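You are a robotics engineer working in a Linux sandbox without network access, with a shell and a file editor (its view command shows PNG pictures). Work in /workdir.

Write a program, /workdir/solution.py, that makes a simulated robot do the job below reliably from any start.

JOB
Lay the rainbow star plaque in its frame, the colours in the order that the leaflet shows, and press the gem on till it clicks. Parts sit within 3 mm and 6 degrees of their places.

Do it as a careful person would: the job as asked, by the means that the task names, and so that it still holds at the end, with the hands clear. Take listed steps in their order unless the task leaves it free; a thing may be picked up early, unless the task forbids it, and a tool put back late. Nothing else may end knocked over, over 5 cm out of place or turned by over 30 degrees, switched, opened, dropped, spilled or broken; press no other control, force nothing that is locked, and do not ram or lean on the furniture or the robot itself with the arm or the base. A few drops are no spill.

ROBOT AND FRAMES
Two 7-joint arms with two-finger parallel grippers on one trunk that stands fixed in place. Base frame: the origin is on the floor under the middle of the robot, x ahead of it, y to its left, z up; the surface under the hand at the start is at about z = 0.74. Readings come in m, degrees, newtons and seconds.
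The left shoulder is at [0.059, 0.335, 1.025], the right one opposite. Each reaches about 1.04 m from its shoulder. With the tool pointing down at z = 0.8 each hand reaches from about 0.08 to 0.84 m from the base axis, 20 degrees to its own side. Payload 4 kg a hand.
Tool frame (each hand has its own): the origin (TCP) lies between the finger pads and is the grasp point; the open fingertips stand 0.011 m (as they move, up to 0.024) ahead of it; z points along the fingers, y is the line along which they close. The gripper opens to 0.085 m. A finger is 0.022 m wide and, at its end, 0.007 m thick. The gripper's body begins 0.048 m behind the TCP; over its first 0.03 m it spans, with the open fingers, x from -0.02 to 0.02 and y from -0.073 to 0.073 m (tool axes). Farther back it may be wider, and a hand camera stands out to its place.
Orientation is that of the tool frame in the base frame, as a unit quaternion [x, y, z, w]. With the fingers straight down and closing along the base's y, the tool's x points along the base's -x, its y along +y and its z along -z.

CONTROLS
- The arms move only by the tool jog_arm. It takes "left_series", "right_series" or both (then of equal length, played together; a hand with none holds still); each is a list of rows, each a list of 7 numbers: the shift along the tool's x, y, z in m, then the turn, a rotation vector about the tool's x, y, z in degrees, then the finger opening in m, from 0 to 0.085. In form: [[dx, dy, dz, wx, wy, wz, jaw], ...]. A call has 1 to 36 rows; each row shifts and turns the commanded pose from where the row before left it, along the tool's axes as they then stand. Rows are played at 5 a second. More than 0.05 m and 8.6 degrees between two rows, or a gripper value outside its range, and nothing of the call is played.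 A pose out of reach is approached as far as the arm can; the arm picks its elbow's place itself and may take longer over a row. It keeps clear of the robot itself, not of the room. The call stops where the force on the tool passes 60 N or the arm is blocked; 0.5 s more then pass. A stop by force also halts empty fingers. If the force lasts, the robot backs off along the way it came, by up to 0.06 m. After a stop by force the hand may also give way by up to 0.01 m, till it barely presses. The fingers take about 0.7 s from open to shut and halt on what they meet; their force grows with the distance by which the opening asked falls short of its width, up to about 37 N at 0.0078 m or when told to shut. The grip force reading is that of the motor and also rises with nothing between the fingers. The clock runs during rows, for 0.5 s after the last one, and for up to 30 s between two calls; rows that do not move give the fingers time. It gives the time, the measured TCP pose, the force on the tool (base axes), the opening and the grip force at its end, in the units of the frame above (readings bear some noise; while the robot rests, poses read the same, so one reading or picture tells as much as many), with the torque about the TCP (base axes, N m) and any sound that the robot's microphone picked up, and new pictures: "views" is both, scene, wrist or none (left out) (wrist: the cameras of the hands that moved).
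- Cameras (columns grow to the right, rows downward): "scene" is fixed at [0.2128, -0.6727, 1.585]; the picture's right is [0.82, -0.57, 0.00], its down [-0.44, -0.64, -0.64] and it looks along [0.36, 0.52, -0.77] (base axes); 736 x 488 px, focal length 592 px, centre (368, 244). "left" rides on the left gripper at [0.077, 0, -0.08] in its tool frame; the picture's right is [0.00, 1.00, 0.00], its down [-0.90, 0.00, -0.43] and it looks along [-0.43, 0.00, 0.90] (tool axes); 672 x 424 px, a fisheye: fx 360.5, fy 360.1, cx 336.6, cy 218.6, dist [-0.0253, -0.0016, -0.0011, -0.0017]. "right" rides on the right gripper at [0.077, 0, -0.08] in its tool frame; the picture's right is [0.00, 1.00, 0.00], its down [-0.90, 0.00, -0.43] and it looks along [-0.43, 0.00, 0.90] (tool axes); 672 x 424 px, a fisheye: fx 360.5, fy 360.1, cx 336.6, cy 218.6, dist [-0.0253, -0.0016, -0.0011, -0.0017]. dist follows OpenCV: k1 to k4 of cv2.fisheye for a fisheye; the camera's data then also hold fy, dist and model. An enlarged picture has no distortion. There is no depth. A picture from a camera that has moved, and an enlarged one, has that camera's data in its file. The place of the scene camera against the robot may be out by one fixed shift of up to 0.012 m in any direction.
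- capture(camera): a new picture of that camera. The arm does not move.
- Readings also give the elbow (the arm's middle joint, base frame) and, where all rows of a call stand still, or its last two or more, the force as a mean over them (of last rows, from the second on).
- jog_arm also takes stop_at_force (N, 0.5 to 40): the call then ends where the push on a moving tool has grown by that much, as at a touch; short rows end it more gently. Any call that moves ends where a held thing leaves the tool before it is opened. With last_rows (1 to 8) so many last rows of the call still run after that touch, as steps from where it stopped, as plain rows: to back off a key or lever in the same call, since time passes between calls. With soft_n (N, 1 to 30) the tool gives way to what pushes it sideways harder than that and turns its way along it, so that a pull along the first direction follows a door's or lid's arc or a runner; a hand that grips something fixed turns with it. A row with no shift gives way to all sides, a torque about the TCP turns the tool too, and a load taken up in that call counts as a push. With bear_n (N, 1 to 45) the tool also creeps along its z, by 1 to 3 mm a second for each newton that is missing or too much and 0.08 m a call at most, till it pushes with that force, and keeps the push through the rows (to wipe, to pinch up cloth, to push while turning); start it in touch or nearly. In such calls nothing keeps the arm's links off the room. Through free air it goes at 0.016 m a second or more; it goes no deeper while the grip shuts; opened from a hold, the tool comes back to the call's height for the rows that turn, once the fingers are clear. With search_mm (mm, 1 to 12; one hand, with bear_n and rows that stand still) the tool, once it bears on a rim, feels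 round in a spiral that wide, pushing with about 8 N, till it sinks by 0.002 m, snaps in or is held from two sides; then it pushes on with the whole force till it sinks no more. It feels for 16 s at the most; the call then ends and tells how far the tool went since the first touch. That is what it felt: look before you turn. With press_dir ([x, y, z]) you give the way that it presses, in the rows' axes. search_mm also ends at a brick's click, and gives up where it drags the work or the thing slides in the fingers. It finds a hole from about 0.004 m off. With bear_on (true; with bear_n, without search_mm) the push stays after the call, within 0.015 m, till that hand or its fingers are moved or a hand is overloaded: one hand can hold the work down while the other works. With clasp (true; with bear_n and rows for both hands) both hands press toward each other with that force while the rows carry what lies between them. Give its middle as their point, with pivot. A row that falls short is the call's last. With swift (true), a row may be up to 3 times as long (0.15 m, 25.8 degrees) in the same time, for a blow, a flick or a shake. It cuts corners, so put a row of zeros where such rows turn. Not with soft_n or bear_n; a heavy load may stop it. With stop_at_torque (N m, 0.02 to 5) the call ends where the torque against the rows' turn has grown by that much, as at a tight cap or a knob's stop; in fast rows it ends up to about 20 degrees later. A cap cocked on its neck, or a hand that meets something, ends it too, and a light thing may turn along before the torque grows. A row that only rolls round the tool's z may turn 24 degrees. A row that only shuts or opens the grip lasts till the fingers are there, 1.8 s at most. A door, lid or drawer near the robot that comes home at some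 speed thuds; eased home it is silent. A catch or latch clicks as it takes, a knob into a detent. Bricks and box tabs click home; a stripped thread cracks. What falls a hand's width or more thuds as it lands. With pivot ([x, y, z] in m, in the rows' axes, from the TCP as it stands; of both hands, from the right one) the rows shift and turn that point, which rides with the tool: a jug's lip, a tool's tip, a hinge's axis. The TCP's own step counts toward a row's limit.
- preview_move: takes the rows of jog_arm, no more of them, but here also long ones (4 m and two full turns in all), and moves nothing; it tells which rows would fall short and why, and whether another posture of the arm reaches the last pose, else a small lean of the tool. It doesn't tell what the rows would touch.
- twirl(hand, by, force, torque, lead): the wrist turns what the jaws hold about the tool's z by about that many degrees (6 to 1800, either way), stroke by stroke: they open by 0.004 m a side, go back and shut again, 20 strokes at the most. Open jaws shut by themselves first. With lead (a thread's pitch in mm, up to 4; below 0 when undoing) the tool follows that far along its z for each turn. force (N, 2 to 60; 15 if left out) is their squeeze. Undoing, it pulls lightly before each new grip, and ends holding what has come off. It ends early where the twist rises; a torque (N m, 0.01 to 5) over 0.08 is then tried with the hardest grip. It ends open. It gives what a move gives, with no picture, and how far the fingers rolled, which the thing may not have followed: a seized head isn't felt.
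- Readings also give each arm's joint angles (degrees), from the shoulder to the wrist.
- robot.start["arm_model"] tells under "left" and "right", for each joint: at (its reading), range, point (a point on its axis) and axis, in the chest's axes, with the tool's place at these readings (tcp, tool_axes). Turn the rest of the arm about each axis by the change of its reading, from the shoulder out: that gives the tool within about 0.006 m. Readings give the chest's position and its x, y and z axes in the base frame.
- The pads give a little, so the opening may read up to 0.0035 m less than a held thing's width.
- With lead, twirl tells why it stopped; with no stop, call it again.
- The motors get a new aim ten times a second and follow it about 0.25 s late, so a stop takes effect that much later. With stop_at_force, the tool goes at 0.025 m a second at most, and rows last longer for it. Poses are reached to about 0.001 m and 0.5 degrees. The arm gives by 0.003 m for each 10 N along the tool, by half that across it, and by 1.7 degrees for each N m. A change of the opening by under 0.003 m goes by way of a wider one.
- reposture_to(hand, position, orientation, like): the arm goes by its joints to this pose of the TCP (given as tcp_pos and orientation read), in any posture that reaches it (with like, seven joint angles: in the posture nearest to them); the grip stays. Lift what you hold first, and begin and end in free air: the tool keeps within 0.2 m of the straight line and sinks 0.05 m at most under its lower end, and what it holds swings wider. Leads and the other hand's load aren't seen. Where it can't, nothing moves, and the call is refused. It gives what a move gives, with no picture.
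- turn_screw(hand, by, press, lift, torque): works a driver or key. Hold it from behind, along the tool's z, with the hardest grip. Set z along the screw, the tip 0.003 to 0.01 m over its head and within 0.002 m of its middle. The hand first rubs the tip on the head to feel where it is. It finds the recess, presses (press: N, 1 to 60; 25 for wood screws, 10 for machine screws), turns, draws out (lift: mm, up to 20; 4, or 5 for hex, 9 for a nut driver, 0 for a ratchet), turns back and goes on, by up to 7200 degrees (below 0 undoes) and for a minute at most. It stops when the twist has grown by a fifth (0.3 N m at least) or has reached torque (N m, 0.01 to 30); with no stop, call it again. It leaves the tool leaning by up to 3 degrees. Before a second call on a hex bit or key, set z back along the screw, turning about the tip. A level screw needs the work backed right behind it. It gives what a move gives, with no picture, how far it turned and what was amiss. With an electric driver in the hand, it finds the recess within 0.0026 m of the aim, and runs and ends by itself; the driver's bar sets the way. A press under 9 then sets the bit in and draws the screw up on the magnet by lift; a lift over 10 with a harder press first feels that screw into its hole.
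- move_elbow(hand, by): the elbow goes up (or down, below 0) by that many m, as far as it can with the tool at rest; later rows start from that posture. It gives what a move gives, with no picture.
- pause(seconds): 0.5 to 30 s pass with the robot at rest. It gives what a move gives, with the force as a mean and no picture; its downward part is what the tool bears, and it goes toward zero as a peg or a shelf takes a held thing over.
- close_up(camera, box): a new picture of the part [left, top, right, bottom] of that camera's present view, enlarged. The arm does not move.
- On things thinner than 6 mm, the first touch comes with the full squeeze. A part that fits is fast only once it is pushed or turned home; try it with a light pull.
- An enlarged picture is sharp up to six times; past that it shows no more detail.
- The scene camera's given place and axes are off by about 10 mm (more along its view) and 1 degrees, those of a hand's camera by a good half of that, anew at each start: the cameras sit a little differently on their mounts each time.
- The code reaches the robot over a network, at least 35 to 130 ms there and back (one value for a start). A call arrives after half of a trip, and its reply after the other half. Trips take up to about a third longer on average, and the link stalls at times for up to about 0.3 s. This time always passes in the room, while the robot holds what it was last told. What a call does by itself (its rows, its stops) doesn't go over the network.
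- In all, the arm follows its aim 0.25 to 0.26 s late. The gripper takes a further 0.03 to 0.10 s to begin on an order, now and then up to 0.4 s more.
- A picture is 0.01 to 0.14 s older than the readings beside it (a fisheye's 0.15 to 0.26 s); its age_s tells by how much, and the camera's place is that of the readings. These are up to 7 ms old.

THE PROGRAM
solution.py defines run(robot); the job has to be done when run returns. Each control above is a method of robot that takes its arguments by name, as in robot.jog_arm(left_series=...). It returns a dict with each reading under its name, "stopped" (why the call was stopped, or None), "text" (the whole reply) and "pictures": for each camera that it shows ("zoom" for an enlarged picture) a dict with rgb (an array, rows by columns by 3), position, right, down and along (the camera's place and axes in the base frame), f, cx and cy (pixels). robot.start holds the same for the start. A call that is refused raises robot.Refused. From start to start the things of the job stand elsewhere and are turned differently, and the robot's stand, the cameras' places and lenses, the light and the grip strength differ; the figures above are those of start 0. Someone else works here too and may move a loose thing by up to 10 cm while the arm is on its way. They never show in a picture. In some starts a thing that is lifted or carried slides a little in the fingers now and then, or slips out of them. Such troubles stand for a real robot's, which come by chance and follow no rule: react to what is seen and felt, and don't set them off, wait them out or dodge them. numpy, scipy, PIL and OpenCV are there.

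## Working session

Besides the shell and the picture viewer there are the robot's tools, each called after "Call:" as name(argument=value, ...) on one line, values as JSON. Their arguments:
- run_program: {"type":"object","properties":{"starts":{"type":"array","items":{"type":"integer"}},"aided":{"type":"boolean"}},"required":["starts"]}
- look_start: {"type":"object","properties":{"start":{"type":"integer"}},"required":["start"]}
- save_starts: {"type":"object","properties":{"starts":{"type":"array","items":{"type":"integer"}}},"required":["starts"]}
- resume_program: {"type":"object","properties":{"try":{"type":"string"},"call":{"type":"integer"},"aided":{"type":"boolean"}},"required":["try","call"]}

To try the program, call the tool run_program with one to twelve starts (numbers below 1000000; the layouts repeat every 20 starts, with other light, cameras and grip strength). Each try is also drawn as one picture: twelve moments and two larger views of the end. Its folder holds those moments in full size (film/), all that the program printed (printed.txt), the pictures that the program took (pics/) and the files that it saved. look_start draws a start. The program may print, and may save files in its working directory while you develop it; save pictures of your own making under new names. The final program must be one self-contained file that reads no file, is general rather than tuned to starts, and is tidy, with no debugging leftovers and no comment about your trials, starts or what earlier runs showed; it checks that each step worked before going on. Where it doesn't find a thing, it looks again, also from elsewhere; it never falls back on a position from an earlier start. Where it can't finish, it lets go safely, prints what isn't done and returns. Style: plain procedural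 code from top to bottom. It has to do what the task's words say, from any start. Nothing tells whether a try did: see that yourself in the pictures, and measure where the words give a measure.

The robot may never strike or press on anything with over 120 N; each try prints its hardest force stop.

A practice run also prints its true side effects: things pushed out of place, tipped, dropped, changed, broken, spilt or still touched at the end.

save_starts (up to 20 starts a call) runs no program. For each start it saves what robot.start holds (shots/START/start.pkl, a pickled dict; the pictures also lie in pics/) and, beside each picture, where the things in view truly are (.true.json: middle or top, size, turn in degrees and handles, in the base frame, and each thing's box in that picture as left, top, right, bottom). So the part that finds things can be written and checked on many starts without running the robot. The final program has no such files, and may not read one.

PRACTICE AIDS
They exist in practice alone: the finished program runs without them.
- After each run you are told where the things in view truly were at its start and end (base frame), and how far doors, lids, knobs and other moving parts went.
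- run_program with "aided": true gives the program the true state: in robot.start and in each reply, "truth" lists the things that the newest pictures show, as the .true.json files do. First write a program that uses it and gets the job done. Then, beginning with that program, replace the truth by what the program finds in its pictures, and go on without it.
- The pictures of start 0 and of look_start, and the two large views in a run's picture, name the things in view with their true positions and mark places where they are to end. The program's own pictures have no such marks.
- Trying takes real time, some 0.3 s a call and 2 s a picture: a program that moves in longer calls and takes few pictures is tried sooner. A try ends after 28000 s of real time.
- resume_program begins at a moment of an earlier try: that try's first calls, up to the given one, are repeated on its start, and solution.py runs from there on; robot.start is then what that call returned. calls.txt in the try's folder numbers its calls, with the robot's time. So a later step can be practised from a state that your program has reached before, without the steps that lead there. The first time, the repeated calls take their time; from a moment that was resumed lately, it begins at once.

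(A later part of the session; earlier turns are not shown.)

View /workdir/pics/m.png

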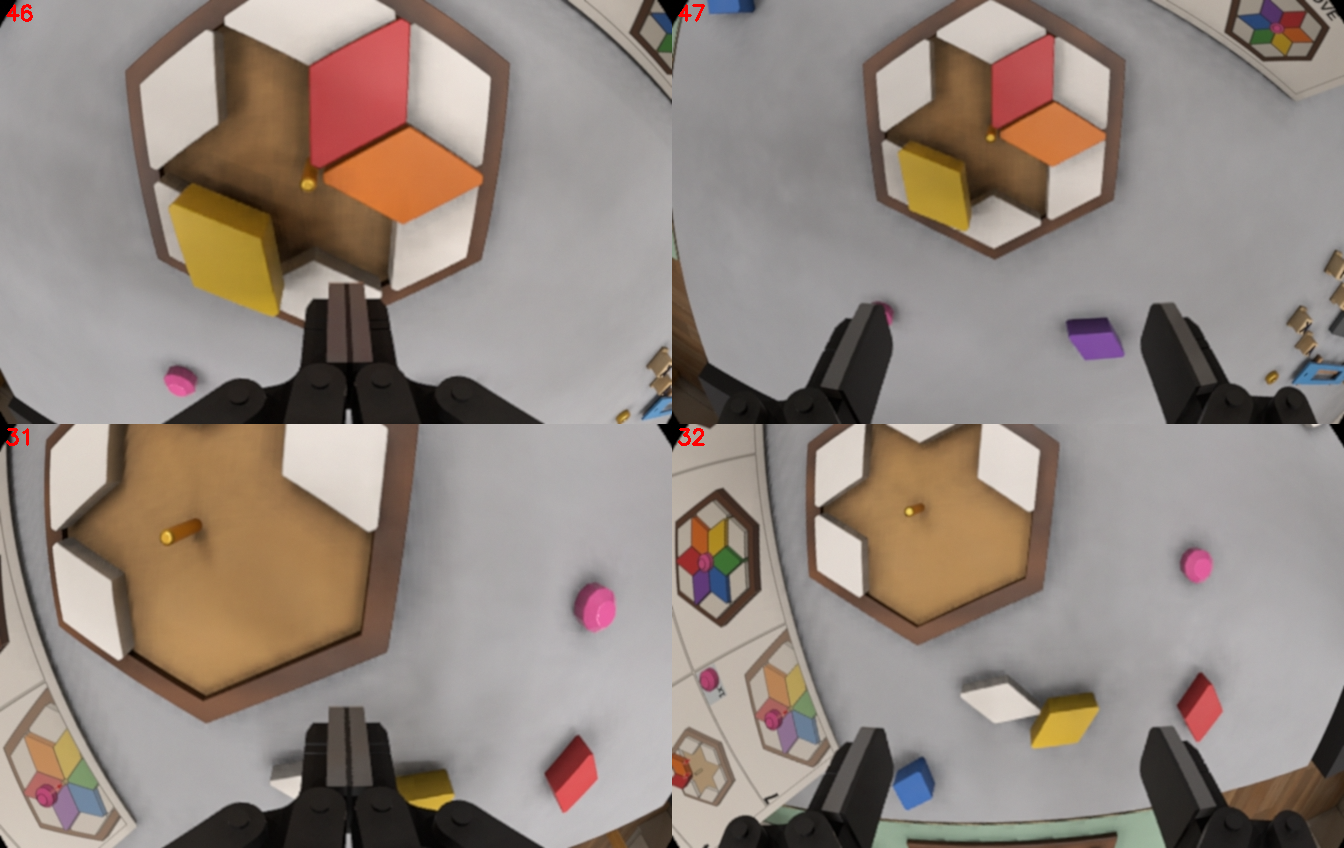

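```bash
cd /workdir && ls && cat build.sh && wc -l src/* && cat src/a_head.py src/b_vision.py
```

```text
build.sh
dev
pics
runs
shots
solution.py
src
start0
#!/bin/bash
cd /workdir
if [ "$1" = final ]; then cat src/[a-y]_*.py | grep -v '#D$' > solution.py; else cat src/[a-z]_*.py > solution.py; fi
python3 -m pyflakes solution.py 2>/dev/null; python3 -c "import solution"
  106 src/a_head.py
  319 src/b_vision.py
  216 src/c_motion.py
  490 src/d_job.py
   27 src/z_dev.py
 1158 total
"""Lay the rainbow star plaque in its frame and press the gem on.

The hand cameras survey the table, read the leaflet and are calibrated on the frame.
Each part is then picked up, measured in the fingers, lowered by touch and checked.
Lengths are in metres, angles in degrees.
"""
import itertools
from types import SimpleNamespace

import cv2
import numpy as np
from scipy.ndimage import gaussian_filter1d, map_coordinates
from scipy.optimize import least_squares
from scipy.spatial.transform import Rotation

SIDE = {"left": 1, "right": -1}

TABLE = 0.740
FLOOR = TABLE + 0.010
RIM = TABLE + 0.015
PIN_TOP = TABLE + 0.038
FRAME_OUTER, FRAME_INNER = 0.0814, 0.0696
STAR_RADIUS, WHITE_RADIUS = 0.03464, 0.0605
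TILE_WIDTH, GEM_WIDTH = 0.0341, 0.0255
TILE = np.array([[0.0306, -0.0016], [0.0306, 0.0016], [0, 0.0192],
                 [-0.0306, 0.0016], [-0.0306, -0.0016], [0, -0.0192]])
LEAFLET_LEAN, LEAFLET_HEIGHT, LEAFLET_DEPTH = 27.0, 0.27, 0.20

HUES = {"red": (0, 12), "orange": (26, 11), "yellow": (55, 16), "green": (115, 30),
        "blue": (215, 25), "purple": (275, 25), "pink": (330, 14)}
RAINBOW = [colour for colour in HUES if colour != "pink"]
HEIGHT = {"white": 0.013, "pink": 0.016, **dict.fromkeys(RAINBOW, 0.021)}

MAP_ORIGIN, MAP_SIZE = np.array([0.15, -0.70]), np.array([0.96, 1.40])
PLAN_STEP, MAP_STEP = 0.002, 0.001

WRIST_TO_TCP = 0.309
REACH = (0.30, 0.718)
SWING = (2.0, 338.0)
POSTURE = [-20, 25, -50, 82, 18, 85, 145]
CARRY = TABLE + 0.046
HOVER = 0.07
PICK_GAP, LET_GO_GAP = 0.014, 0.007
MOST_DROP = {"white": 0.0028, "pink": 0.0}
NUDGES = [(0, 0), (0, 0), (-0.5, 0), (0, 0.7), (0, -0.7), (0.7, 0), (-0.5, 1.2), (-0.5, -1.2)]
SURVEY_SPOTS = [(0.42, 0.22, -10), (0.56, 0.22, 12)]
SEARCH_SPOTS = [(0.56, 0.05, 10), (0.58, 0.38, 12), (0.40, 0.02, -10), (0.40, 0.40, -10)]


class Mishap(Exception):
    """A step that didn't work and has to be begun again."""


# ---------------------------------------------------------------- geometry

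def turn(axis, angle):
    return Rotation.from_euler(axis, angle, degrees=True).as_matrix()


def heading(angle):
    return np.array([np.cos(np.radians(angle)), np.sin(np.radians(angle)), 0.0])


def bearing(vector):
    return np.degrees(np.arctan2(vector[1], vector[0]))


def wrap(angle, period=360.0):
    return (angle + period / 2) % period - period / 2


def polygon(apothem, sides):
    angles = (np.arange(sides) + 0.5) * 360 / sides
    return np.array([heading(a)[:2] for a in angles]) * apothem / np.cos(np.pi / sides)


def solid(*rings):
    """Corners of a body made of (outline, height) rings, the top ring first."""
    return np.array([[[x, y, z] for x, y in outline] for outline, z in rings])


def shape_of(kind):
    """Corners of a thing, about the middle of its underside."""
    if kind == "frame":
        return solid((polygon(FRAME_OUTER, 6), RIM - TABLE), (polygon(FRAME_OUTER, 6), 0))
    if kind == "pink":
        return solid((polygon(0.0069, 16), HEIGHT[kind]), (polygon(0.012, 16), 0.0102), (polygon(0.0116, 16), 0))
    return solid((TILE, HEIGHT[kind]), (TILE, 0))


def placed(points, place):
    """Points of a thing in the base frame; a place is x, y, z of its underside and its turn."""
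    return points @ turn("z", place[3]).T + place[:3]


def within(frame, place):
    """A place given in the frame's own axes, in the base frame."""
    return np.r_[placed(place[:3], frame), frame[3] + place[3]]


def relative(frame, place):
    return np.r_[(place[:3] - frame[:3]) @ turn("z", frame[3]), place[3] - frame[3]]


def gap(a, b):
    return float(np.hypot(a[0] - b[0], a[1] - b[1]))


# ---------------------------------------------------------------- pictures

def picture_axes(picture):
    axes = np.array([picture["right"], picture["down"], picture["along"]], float).T
    return Rotation.from_matrix(axes).as_matrix()


def make_arm(hand, start):
    picture = start["pictures"][hand]
    tool = Rotation.from_quat(start[hand + "_orientation"]).as_matrix()
    return SimpleNamespace(
        hand=hand, shoulder=np.array(start["chest position"]) + start["arm_model"][hand]["point"][1],
        camera_place=(np.array(picture["position"]) - start[hand + "_tcp_pos"]) @ tool,
        camera_axes=tool.T @ picture_axes(picture), lens=picture, mount=np.zeros(6), cast=np.ones(3),
        pose=None, aim=None, jaw=start[hand + "_gripper_width"], load=None, reading=start, view=None)


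def make_view(arm, picture):
    """A picture with the pose of the tool that took it."""
    return SimpleNamespace(arm=arm, picture=picture, tcp=np.array(arm.reading[arm.hand + "_tcp_pos"]),
                           tool=picture_axes(picture) @ arm.camera_axes.T,
                           rgb=picture["rgb"].astype(np.float32) / 255)


def camera_pose(view):
    arm = view.arm
    axes = view.tool @ arm.camera_axes
    return (view.tcp + view.tool @ arm.camera_place + axes @ arm.mount[:3],
            axes @ Rotation.from_rotvec(arm.mount[3:]).as_matrix())


def project(view, points):
    origin, axes = camera_pose(view)
    rays, lens = (points - origin) @ axes, view.picture
    if "dist" not in lens:
        return rays[..., :2] / np.maximum(rays[..., 2:], 1e-6) * lens["f"] + [lens["cx"], lens["cy"]]
    across = np.hypot(rays[..., 0], rays[..., 1]) + 1e-9
    angle = np.minimum(np.arctan2(across, rays[..., 2]), 1.3)
    bent = angle * np.polyval([*lens["dist"][::-1], 1.0], angle ** 2)
    return rays[..., :2] * (bent / across)[..., None] * [lens["f"], lens["fy"]] + [lens["cx"], lens["cy"]]


def cast_on(view, points, z):
    """Where the lines of sight through points meet the level z."""
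    origin = camera_pose(view)[0]
    return (origin + (points - origin) * (z - origin[2]) / (points[..., 2:] - origin[2]))[..., :2]


def colours_at(view, points):
    """White-balanced colours at a grid of points; black where the picture doesn't show them."""
    pixels = project(view, points).astype(np.float32)
    return cv2.remap(view.rgb / view.arm.cast.astype(np.float32), pixels[..., 0], pixels[..., 1], cv2.INTER_LINEAR)


def map_grid(step, z):
    x, y = (origin + step * np.arange(round(size / step)) for origin, size in zip(MAP_ORIGIN, MAP_SIZE))
    return np.stack(np.broadcast_arrays(x[:, None], y[None, :], z), -1)


def fill(layer, corners, step, value=1):
    """Paint the convex hull of corners into a layer whose first cell lies at zero."""
    hull = cv2.convexHull(np.round(corners[:, 1::-1] / step * 16).astype(np.int32))
    return cv2.fillConvexPoly(layer, hull, value, shift=4)


def disc(radius):
    return cv2.getStructuringElement(cv2.MORPH_ELLIPSE, (2 * radius + 1, 2 * radius + 1))


def balance_white(view):
    """Take the camera's colour cast from the table, which is grey and fills most of the view."""
    view.arm.cast = np.ones(3)
    colours = colours_at(view, map_grid(0.01, TABLE)[10:60, 40:100]).reshape(-1, 3)
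    colours = colours[colours.min(1) > 0.2]
    view.arm.cast = np.median(colours / colours.mean(1, keepdims=True), 0)


def colour_masks(rgb):
    hue, saturation, value = cv2.split(cv2.cvtColor(rgb, cv2.COLOR_RGB2HSV))
    strong = (saturation > 0.27) & (value > 0.12)
    masks = {colour: strong & (abs(wrap(hue - middle)) < spread) for colour, (middle, spread) in HUES.items()}
    masks["brown"] = (saturation > 0.2) & (abs(hue - 22) < 18)
    masks["pale"] = (saturation < 0.2) & (value > 0.25)
    masks["grey"] = (saturation < 0.1) & (value > 0.25)
    masks["dark"] = value < 0.25
    masks["strong"] = (saturation > 0.32) & (value > 0.12)
    return masks


def plan_view(view, z):
    """The picture redrawn as seen from straight above, with its colour masks."""
    rgb = colours_at(view, map_grid(PLAN_STEP, z))
    return rgb, colour_masks(rgb)


# ---------------------------------------------------------------- fitting edges

def edge_samples(view, corners, spacing, top_only=False):
    """Weights that give points, and directions, along the visible edges of a convex body."""
    flat, ring = corners.reshape(-1, 3), corners.shape[1]
    loops = [np.arange(ring)]
    if not top_only:
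        loops.append(cv2.convexHull(project(view, flat).astype(np.float32), returnPoints=False)[:, 0])
    pairs = {tuple(sorted(pair)) for loop in loops for pair in zip(loop, np.roll(loop, 1))}
    unit, points, along = np.eye(len(flat)), [], []
    for a, b in sorted(pairs):
        count = max(1, int(np.linalg.norm(flat[a] - flat[b]) / spacing))
        for share in (np.arange(count) + 1) / (count + 1):
            points.append(unit[a] + share * (unit[b] - unit[a]))
            along.append(unit[b] - unit[a])
    return np.array(points), np.array(along)


def find_edges(view, corners, reach, top_only=False):
    """Search across each visible edge of a body, up to reach, for the sharpest change of colour."""
    flat = corners.reshape(-1, 3)
    weights, along = edge_samples(view, corners, np.ptp(flat[:, :2], axis=0).max() / 24, top_only)
    points = weights @ flat
    pixels = project(view, points)
    tangents = project(view, points + 0.01 * along @ flat) - pixels
    tangents /= np.linalg.norm(tangents, axis=1, keepdims=True)
    normals = tangents[:, ::-1] * [1, -1]
    scale = view.picture["f"] / np.linalg.norm(points.mean(0) - camera_pose(view)[0])
    blur = max(0.6, 0.0002 * scale)
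    step, span = blur / 2, max(reach * scale, 1.5)
    offsets = np.arange(-span - 3 * blur, span + 3 * blur, step)
    grid = (pixels[:, None, None] + offsets[:, None, None] * normals[:, None, None]
            + np.linspace(-2, 2, 5)[:, None] * blur * tangents[:, None, None])
    profile = np.stack([map_coordinates(view.rgb[..., c], [grid[..., 1], grid[..., 0]], order=1).mean(2)
                        for c in range(3)], -1)
    change = np.linalg.norm(gaussian_filter1d(profile, 2, axis=1, order=1), axis=2) * 5
    peak = (change[:, 1:-1] > change[:, :-2]) & (change[:, 1:-1] >= change[:, 2:]) & (abs(offsets[1:-1]) <= span)
    best = np.argmax(change[:, 1:-1] * peak * (1 - 0.5 * (offsets[1:-1] / span) ** 2).clip(0), 1) + 1
    before, top, after = (change[np.arange(len(best)), best + k] for k in (-1, 0, 1))
    shift = offsets[best] + step * 0.5 * (before - after) / np.minimum(before - 2 * top + after, -1e-9)
    size = np.array(view.rgb.shape[1::-1]) - 1
    seen = peak.any(1) & (top > 0.012) & ((grid > 0) & (grid < size)).all((1, 2, 3))
    return SimpleNamespace(view=view, weights=weights[seen], normals=normals[seen], scale=scale, sought=len(seen),
                           pixels=(pixels + shift[:, None] * normals)[seen])


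def misfit(edges, corners):
    """How far, in millimetres, the found edge points lie off a body's edges."""
    pixels = project(edges.view, edges.weights @ corners.reshape(-1, 3))
    return ((pixels - edges.pixels) * edges.normals).sum(1) / edges.scale * 1000


def fit_body(view, corners_at, guess, spread, reaches, top_only=False):
    """Adjust the numbers that place a body till its edges lie on the picture's.

    Returns them, with the share of the edges that were seen where they belong."""
    guess, spread = np.array(guess, float), np.array(spread, float)
    change = np.zeros(len(guess))
    for reach in reaches:
        edges = find_edges(view, corners_at(guess + change * spread), reach, top_only)
        if len(edges.pixels) < 8:
            return guess, 0.0
        blur = max(0.2, 250 * reach, 400 / edges.scale)

        def errors(trial):
            off = misfit(edges, corners_at(guess + trial * spread)) / blur
            return np.r_[np.sign(off) * np.sqrt(np.log1p(off ** 2)), trial]

        change = least_squares(errors, change, method="lm", max_nfev=25 * len(guess)).x
    found = guess + change * spread
    return found, float((abs(misfit(edges, corners_at(found))) < 2 * blur).sum() / edges.sought)


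def fit_flat(view, kind, place, reaches, top_only=False):
    """Fit a thing that lies flat at a known height; blur may make it look a little larger or smaller."""
    shape = shape_of(kind)

    def corners(numbers):
        return placed(shape * [numbers[3], numbers[3], 1], np.insert(numbers[:3], 2, place[2]))

    spread = [0.005, 0.005, 8, 0.003 if kind == "frame" else 0.015]
    found, share = fit_body(view, corners, np.r_[np.delete(place, 2), 1.0], spread, reaches, top_only)
    return np.insert(found[:3], 2, place[2]), share


# ---------------------------------------------------------------- finding things

def find_frame(view):
    """Where the frame seems to be, from its brown rim, or None. A camera's error shows as an error in height."""
    brown = plan_view(view, RIM)[1]["brown"].astype(np.float32)
    origin, matches = camera_pose(view)[0], []
    for scale, angle in itertools.product((0.92, 0.96, 1.0, 1.04, 1.08), range(-30, 30, 6)):
        bands = [fill(np.zeros((121, 121), np.float32),
                      polygon(apothem * scale, 6) @ turn("z", angle)[:2, :2].T + 60 * PLAN_STEP, PLAN_STEP)
                 for apothem in (FRAME_INNER + 0.002, FRAME_OUTER, FRAME_OUTER + 0.002, FRAME_OUTER + 0.014)]
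        rim, outside = bands[1] - bands[0], bands[3] - bands[2]
        score = cv2.filter2D(brown, -1, rim / rim.sum() - outside / outside.sum(), borderType=cv2.BORDER_CONSTANT)
        cell = np.unravel_index(score.argmax(), score.shape)
        middle = origin + (np.r_[MAP_ORIGIN + np.array(cell) * PLAN_STEP, RIM] - origin) / scale
        matches.append((score[cell], np.r_[middle - [0, 0, RIM - TABLE], angle]))
    fits = [fit_body(view, lambda place: placed(shape_of("frame"), place), guess, [0.005, 0.005, 0.008, 8],
                     (0.006, 0.004, 0.002, 0.001))
            for score, guess in sorted(matches, key=lambda match: match[0])[-3:] if score > 0.45]
    place, share = max(fits, key=lambda fit: fit[1], default=(None, 0))
    find_frame.q = (max(m[0] for m in matches), share)  #D
    return place if share > 0.45 else None


def match_blob(view, kind, blob, level):
    """The place of a part on the table whose outline fits a blob of the plan view best, and how well."""
    shape = shape_of(kind)[0] if kind == "white" else shape_of(kind).reshape(-1, 3)
    cells = np.argwhere(blob)
    middle = np.r_[MAP_ORIGIN + cells.mean(0) * PLAN_STEP, level]
    centre = cast_on(view, middle, TABLE + shape[:, 2].mean())
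    low, high = cells.min(0), cells.max(0) + 1
    patch = blob[low[0]:high[0], low[1]:high[1]].astype(np.float32)
    best = (None, -1.0)
    for angle in [0] if kind == "pink" else range(0, 180, 6):
        outline = cast_on(view, placed(shape, np.r_[centre, TABLE, angle]), level) - middle[:2]
        inside = fill(np.zeros((61, 61), np.float32), outline * 0.95 + 30 * PLAN_STEP, PLAN_STEP)
        ring = cv2.dilate(inside, disc(3)) - cv2.dilate(inside, disc(1))
        score = cv2.filter2D(patch, -1, inside / inside.sum() - 0.7 * ring / ring.sum(), borderType=cv2.BORDER_CONSTANT)
        cell = np.unravel_index(score.argmax(), score.shape)
        if score[cell] > best[1]:
            best = (np.r_[centre + (low + cell - cells.mean(0)) * PLAN_STEP, TABLE, angle], score[cell])
    return best


def blobs_in(mask, least, most):
    mask = cv2.morphologyEx(mask.astype(np.uint8), cv2.MORPH_OPEN, disc(2))
    count, labels, stats, _ = cv2.connectedComponentsWithStats(mask)
    return [(labels == label).astype(np.uint8) for label in range(1, count)
            if least < stats[label, cv2.CC_STAT_AREA] < most]


def stands_out(view, place):
    """The share of a white tile's top edge along which it is clearly lighter than what lies beyond."""
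    top = shape_of("white")[0]
    outline = np.concatenate([np.linspace(a, b, 8)[1:-1] for a, b in zip(top[[1, 2, 4, 5]], top[[2, 3, 5, 0]])])
    inside, outside = colours_at(view, placed(outline * np.array([[0.85, 0.85, 1], [1.15, 1.15, 1]])[:, None], place)).min(2)
    return (inside > 1.12 * outside).mean()


def find_parts(view, frame, leaflets):
    """The tiles and the gem that lie flat on the table, each with a score for how well it was seen."""
    level = TABLE + 0.011
    rgb, masks = plan_view(view, level)
    light = cv2.GaussianBlur(rgb.min(2), (0, 0), 0.7)
    around = np.maximum(cv2.morphologyEx(light, cv2.MORPH_OPEN, disc(13)), 0.15)
    layers = [("white", masks["pale"] & (light > ratio * around)) for ratio in (1.14, 1.3, 1.5)]
    layers += [(kind, masks[kind]) for kind in HUES]
    parts = []
    for kind, mask in layers:
        for blob in blobs_in(mask, 70 if kind == "pink" else 200, 1500):
            place, overlap = match_blob(view, kind, blob, level)
            ring = cv2.dilate(blob, disc(7)) > cv2.dilate(blob, disc(3))
            if (overlap < 0.55 or masks["grey"][ring].mean() < 0.3 or gap(place, frame) < FRAME_OUTER
                    or any(behind(leaflet, place) for leaflet in leaflets)
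                    or any(gap(place, part.place) < 0.02 for part in parts)
                    or kind == "white" and stands_out(view, place) < 0.55):
                continue
            place, share = fit_flat(view, kind, place, (0.003, 0.002, 0.001))
            if kind == "white":
                share *= stands_out(view, place)
            if overlap * share > 0.47:
                distance = np.linalg.norm(place[:3] - camera_pose(view)[0])
                parts.append(SimpleNamespace(kind=kind, place=place, score=overlap * share / distance))
                parts[-1].q = (overlap, share)  #D
    return parts


def find_leaflets(view, frame):
    """The foot edges of the leaflets that stand beyond the work, each as its right and left end."""
    rgb, masks = plan_view(view, TABLE + 0.004)
    light = cv2.blur(np.log(rgb[..., 0] + 0.02), (5, 1))
    beyond = np.maximum(np.roll(light, -2, 0), np.roll(light, -3, 0))
    before = np.max([np.roll(light, k, 0) for k in (2, 4, 6)], 0)
    table = ~masks["strong"] & (light > np.median(light[masks["grey"]]) - 0.5)
    edge = (beyond - before > 0.1) & np.roll(masks["pale"], -3, 0) & np.roll(table, 5, 0)
    edge = cv2.morphologyEx(edge.astype(np.uint8), cv2.MORPH_CLOSE, np.ones((1, 5), np.uint8))
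    edge = cv2.morphologyEx(edge, cv2.MORPH_OPEN, np.ones((1, 15), np.uint8))
    count, labels, stats, _ = cv2.connectedComponentsWithStats(edge)
    leaflets = []
    for label in range(1, count):
        if stats[label, cv2.CC_STAT_WIDTH] * PLAN_STEP > 0.12:
            x, y = (MAP_ORIGIN + np.argwhere(labels == label) * PLAN_STEP).T
            line, ends = np.polyfit(y, x, 1), np.array([y.min(), y.max()])
            if abs(line[0]) < 0.3 and np.std(x - np.polyval(line, y)) < 0.005 and x.mean() > frame[0]:
                leaflets.append(np.c_[np.polyval(line, ends), ends, [TABLE, TABLE]])
    return leaflets


def leaflet_axes(leaflet):
    """Unit vectors along a leaflet's foot and away from its reader, and its width."""
    width = gap(*leaflet)
    along = (leaflet[1] - leaflet[0]) / width
    return along, np.cross(along, [0, 0, 1.0]), width


def behind(leaflet, place):
    along, away, width = leaflet_axes(leaflet)
    offset = place[:3] - leaflet[0]
    return 0 < offset @ along < width and offset @ away > 0


def read_colours(view, leaflet):
    """The colours of the printed star, clockwise from its top, and how evenly they ring the gem."""
    along, away, width = leaflet_axes(leaflet)
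    up = away * np.sin(np.radians(LEAFLET_LEAN)) + [0, 0, np.cos(np.radians(LEAFLET_LEAN))]
    rows, columns = np.meshgrid(np.arange(0, 0.14, 0.001), np.arange(0, width, 0.001), indexing="ij")
    masks = colour_masks(colours_at(view, leaflet[0] + rows[..., None] * up + columns[..., None] * along))
    upward, leftward = np.mgrid[-20:21, -20:21]
    ring = (abs(np.hypot(upward, leftward) - 15) < 4).astype(np.float32)
    shares = [cv2.filter2D(masks[c].astype(np.float32), -1, ring / ring.sum(), borderType=cv2.BORDER_CONSTANT)
              for c in RAINBOW]
    score = np.min(shares, 0) * 6
    row, column = np.unravel_index(score.argmax(), score.shape)
    clock = {}
    for colour in RAINBOW:
        patch = np.pad(masks[colour], 20)[row:row + 41, column:column + 41] * ring
        clock[colour] = (bearing([(patch * upward).sum(), -(patch * leftward).sum()]) + 30) % 360
    return score[row, column], sorted(RAINBOW, key=clock.get)
```

```bash
cd /workdir && cat src/c_motion.py src/z_dev.py
```

```text
# ---------------------------------------------------------------- the hand and its room
# A pose is x, y, z of the TCP, the yaw of the hand and its tilt about the line the fingers close along.

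def tool_axes(pose):
    return turn("z", pose[3]) @ turn("y", -pose[4]) @ np.diag([-1.0, 1.0, -1.0])


def raised(pose, height):
    return pose + [0, 0, height, 0, 0]


def swing_of(arm, pose):
    """How far the wrist is wound: the hand's yaw against the direction from the shoulder."""
    return SIDE[arm.hand] * (pose[3] - bearing(pose[:3] - arm.shoulder))


def with_swing(arm, position, swing, tilt):
    return np.r_[position, bearing(position - arm.shoulder) + SIDE[arm.hand] * swing, tilt]


def unwound(arm, pose):
    return with_swing(arm, pose[:3], swing_of(arm, pose) % 360, pose[4])


def stretch(arm, pose):
    lean = np.radians(pose[4])
    wrist = pose[:3] - WRIST_TO_TCP * (heading(pose[3]) * np.sin(lean) - [0, 0, np.cos(lean)])
    return np.linalg.norm(wrist - arm.shoulder)


def reachable(arm, pose, slack=0):
    return (SWING[0] - 4 * slack <= swing_of(arm, pose) <= SWING[1] + 4 * slack
            and REACH[0] <= stretch(arm, pose) <= REACH[1] + 0.008 * slack)


def fingertip(opening):
    """How far the fingertips stand ahead of the TCP."""
    return np.interp(opening, [0, 0.026, 0.034, 0.045, 0.060, 0.085], [0.0237, 0.024, 0.0233, 0.0217, 0.0189, 0.011])


def hand_points(narrow, wide, slack=0.0):
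    """Points on the outside of the hand, in tool axes, for all openings from narrow to wide."""
    tip, points = fingertip(narrow), []
    for x, side in itertools.product(np.linspace(-0.011 - slack, 0.011 + slack, 9), (-1, 1)):
        points += [[x, side * y, tip] for y in np.linspace(narrow / 2, wide / 2 + 0.007, 4)]
        points += [[x, side * narrow / 2, tip - 0.012], [x, side * (wide / 2 + 0.015), tip - 0.015]]
        points += [[1.7 * x, side * (wide / 2 + 0.031), z] for z in (-0.02, -0.05, -0.075)]
    for angle in range(0, 360, 15):
        points += [heading(angle) * 0.047 + [0, 0, z] for z in np.arange(-0.06, -0.31, -0.03)]
    for angle, rise in itertools.product(range(0, 360, 30), range(-60, 90, 30)):
        points.append(turn("z", angle) @ turn("y", rise) @ [0.032, 0, 0] + [0.085, 0, -0.095])
    return np.array(points)


def clearance(heights, points, pose):
    """How far the lowest of the hand's points stays above what stands under it."""
    world = points @ tool_axes(pose).T + pose[:3]
    cells = np.round((world[:, :2] - MAP_ORIGIN) / MAP_STEP).astype(int).clip(0, np.array(heights.shape) - 1)
    return (world[:, 2] - heights[cells[:, 0], cells[:, 1]]).min()


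def stamp(heights, outline, top, margin):
    """Raise the height map over a convex outline and a margin round it."""
    grown = (outline[:, None, :2] + polygon(margin, 8)).reshape(-1, 2) - MAP_ORIGIN
    low = np.floor(grown.min(0) / MAP_STEP).astype(int).clip(0)
    high = np.ceil(grown.max(0) / MAP_STEP).astype(int).clip(0) + 1
    patch = heights[low[0]:high[0], low[1]:high[1]]
    if patch.size:
        covered = fill(np.zeros(patch.shape, np.uint8), grown - low * MAP_STEP, MAP_STEP) > 0
        patch[covered] = np.maximum(patch[covered], top)


def height_map(job, without=None):
    """The heights of all that is known to stand on the table, but for one part."""
    heights = job.scenery.copy()
    for part in job.parts:
        if part is not without:
            stamp(heights, placed(shape_of(part.kind)[-1], part.place), part.place[2] + HEIGHT[part.kind], 0.003)
    stamp(heights, placed(shape_of("frame")[0], job.frame), RIM, 0.001)
    stamp(heights, job.frame[None], PIN_TOP, 0.004)
    for slot in job.slots:
        if slot.actual is not None and slot is not without:
            place = within(job.frame, slot.actual)
            stamp(heights, placed(shape_of(slot.kind)[-1], place), place[2] + HEIGHT[slot.kind], 0.001)
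    return heights


# ---------------------------------------------------------------- moving

def measured(arm):
    reading = arm.reading
    return (np.array(reading[arm.hand + "_tcp_pos"]),
            Rotation.from_quat(reading[arm.hand + "_orientation"]).as_matrix())


def opening(arm):
    return arm.reading[arm.hand + "_gripper_width"]


def leg(arm, start, end, pace=0.04):
    """Poses, one for each row, that ease the hand from start to end."""
    ends = np.array([np.r_[pose[:3], swing_of(arm, pose), pose[4]] for pose in (start, end)])
    change = ends[1] - ends[0]
    length = max(np.linalg.norm(change[:3]) / pace, (np.hypot(*change[3:]) + abs(end[3] - start[3] - SIDE[arm.hand] * change[3])) / 7.5)
    count = int(np.ceil(length)) + (3 if pace > 0.01 and length > 0.2 else 1)
    steps = np.minimum(np.minimum(np.arange(count) + 1.5, np.arange(count)[::-1] + 0.4), 2.5) if pace > 0.01 else np.ones(count)
    return [with_swing(arm, row[:3], row[3], row[4]) for row in ends[0] + np.outer(np.cumsum(steps) / steps.sum(), change)]


def resume_from_reading(arm):
    position, axes = measured(arm)
    arm.aim = (position, axes)
    yaw = arm.pose[3] + wrap(bearing(axes[:, 1]) - 90 - arm.pose[3])
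    arm.pose = np.r_[position, yaw, np.degrees(np.arctan2(-axes[2, 0], -axes[2, 2]))]


def play(job, arm, poses, jaw=None, look=False, **options):
    """Send the hand through poses. Returns why it was stopped, or None; a picture goes to arm.view."""
    arm.jaw = arm.jaw if jaw is None else jaw
    for first in range(0, len(poses), 36):
        batch, rows = poses[first:first + 36], []
        position, axes = arm.aim
        for pose in batch:
            step = Rotation.from_matrix(axes.T @ tool_axes(pose)).as_rotvec(degrees=True)
            rows.append([float(v) for v in (*(pose[:3] - position) @ axes, *step, arm.jaw)])
            position, axes = pose[:3], tool_axes(pose)
        views = "wrist" if look and first + 36 >= len(poses) else "none"
        arm.reading = job.robot.jog_arm(**{arm.hand + "_series": rows}, views=views, **options)
        arm.view = make_view(arm, arm.reading["pictures"][arm.hand]) if views == "wrist" else None
        if "left the tool" in (arm.reading["stopped"] or ""):
            arm.load = None
        job.clicked |= any(sound in arm.reading["text"] for sound in ("snap", "click"))
        reached, turned = measured(arm)
        drift = Rotation.from_matrix(turned @ axes.T).as_rotvec()
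        log_move(job, arm, batch[-1], reached - position, drift, options)  #D
        if arm.reading["stopped"] or "out of reach" in arm.reading["text"]:
            arm.pose = min(batch, key=lambda pose: np.linalg.norm(pose[:3] - reached) + 0.1 * np.linalg.norm(tool_axes(pose) - turned))
            if "row's line" in (arm.reading["stopped"] or ""):
                arm.pose = np.r_[arm.pose[:2], reached[2], arm.pose[3:]]
                arm.aim = (arm.pose[:3], tool_axes(arm.pose))
            else:
                resume_from_reading(arm)
            return arm.reading["stopped"] or "out of reach"
        arm.pose = batch[-1]
        trust = 0.0 if options or first + 36 < len(poses) else 0.1
        arm.aim = (position + trust * (reached - position) * [1, 1, 3], Rotation.from_rotvec(trust * drift).as_matrix() @ axes)
    return None


def move(job, arm, *goals, jaw=None, look=False, pace=0.04):
    poses = [arm.pose]
    for goal in goals:
        poses += leg(arm, poses[-1], goal, pace)
    trouble = play(job, arm, poses[1:] + poses[-1:] * (2 if look else 1), jaw, look)
    if trouble == "out of reach":
        job.balked.append((arm, poses[-1]))
    if trouble:
        raise Mishap(f"the {arm.hand} hand didn't get there: {trouble}")


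def set_jaw(job, arm, jaw):
    play(job, arm, [arm.pose] * 2, jaw)


def lower(job, arm, z, force=3.0, pace=0.0015):
    """Go straight down till the TCP is at z or the hand touches. Returns the height reached."""
    play(job, arm, leg(arm, arm.pose, np.r_[arm.pose[:2], z, arm.pose[3:]], pace), stop_at_force=force)
    return measured(arm)[0][2]


def travel(job, arm, goal, jaw=None, look=False):
    """Go to a pose through free air, drawing back to turn the hand if there is no room on the way."""
    if job.busy is not arm and job.busy is not None:
        park(job)
    job.busy = arm
    heights = height_map(job)
    points = hand_points(arm.jaw, arm.jaw) if jaw is None else hand_points(min(jaw, arm.jaw), max(jaw, arm.jaw))
    if arm.load:
        points = np.r_[points, held_corners(arm.load, np.zeros(6)).reshape(-1, 3)]
    routes = [[goal]]
    for radius, rise in ((0.56, 0.0), (0.46, 0.0), (0.46, 0.15)):
        route = []
        for pose in (arm.pose, goal):
            out = (pose[:3] - arm.shoulder) * [1, 1, 0]
            spot = pose[:3] - out * max(0.0, 1 - radius / np.linalg.norm(out)) + [0, 0, rise]
            route.append(with_swing(arm, spot, swing_of(arm, pose), pose[4] if arm.load else 0.0))
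        routes.append(route + [goal])

    def room(route):
        poses = [pose for start, end in zip([arm.pose] + route, route) for pose in leg(arm, start, end)]
        return min(0.002, *(min(clearance(heights, points, pose), REACH[1] + 0.008 - stretch(arm, pose)) for pose in poses))

    route = next((route for route in routes if room(route) >= 0.002), None) or max(routes, key=room)
    note("travel", arm.hand, len(route), round(room(route), 4))  #D
    move(job, arm, *route, jaw=jaw, look=look)


def rest_pose(arm):
    return with_swing(arm, np.array([0.38, 0.38 * SIDE[arm.hand], 1.05]), 20, 0)


def park(job):
    if job.busy:
        travel(job, job.busy, rest_pose(job.busy))
        job.busy = None


def straighten(job, arm):
    """Bring an arm to rest with its elbow out and its wrist unwound."""
    pose = rest_pose(arm)
    arm.reading = job.robot.reposture_to(hand=arm.hand, position=pose[:3].tolist(), like=POSTURE,
                                         orientation=Rotation.from_matrix(tool_axes(pose)).as_quat().tolist())
    arm.pose, arm.aim = pose, (pose[:3], tool_axes(pose))
    note("straighten", arm.reading["text"])  #D


import pickle, time, os
np.set_printoptions(suppress=True, linewidth=250, precision=3)
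_D = SimpleNamespace(n=0, t=0, calls=0)
def note(*a):
    with open("log.txt", "a") as f:
        print(f"[{_D.calls} {_D.t:.0f}]", *a, file=f)
def log_move(job, arm, pose, err, drift, options):
    r = arm.reading
    _D.t = r["t"]; _D.calls += 1
    extra = [(k, v) for k, v in r.items() if k.startswith("sound") or "heard" in k]
    lines = [l for l in r["text"].split("\n") if not l.startswith(("t:", "left_", "right_", "chest", "left joints", "right joints"))]
    tag = ""
    if arm.view is not None:
        _D.n += 1; tag = f"VIEW{_D.n}"
        v = arm.view
        with open(f"v{_D.n:03d}.pkl", "wb") as f:
            pickle.dump(dict(hand=arm.hand, picture=v.picture, tcp=v.tcp, tool=v.tool, mount=arm.mount, cast=arm.cast, frame=job.frame,
                             load=None if not arm.load else dict(vars(arm.load)), truth=r.get("truth"), camera_place=arm.camera_place, camera_axes=arm.camera_axes,
                             slots=[dict(vars(s)) for s in job.slots], leaflets=job.leaflets), f)
    note("  mv", arm.hand[0], pose, np.round(err * 1000, 1), np.round(np.degrees(drift), 1), "w", r[arm.hand + "_gripper_width"], "F", r[arm.hand + "_force"], "j7", r[arm.hand + "_joint angles"][6], "ez", r[arm.hand + "_elbow"][2], options or "", tag, "|".join(lines)[:260])
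def dump(job):
    note("leaflets", [l[:, :2].round(3).ravel().tolist() for l in job.leaflets])
    for p in job.parts: note("part", p.kind, p.place, np.array(p.q))
    h = height_map(job)
    cv2.imwrite("heights.png", (np.sqrt((h - TABLE).clip(0) / 0.27) * 225 + 30 * job.bare)[::-1, ::-1].astype(np.uint8))
```

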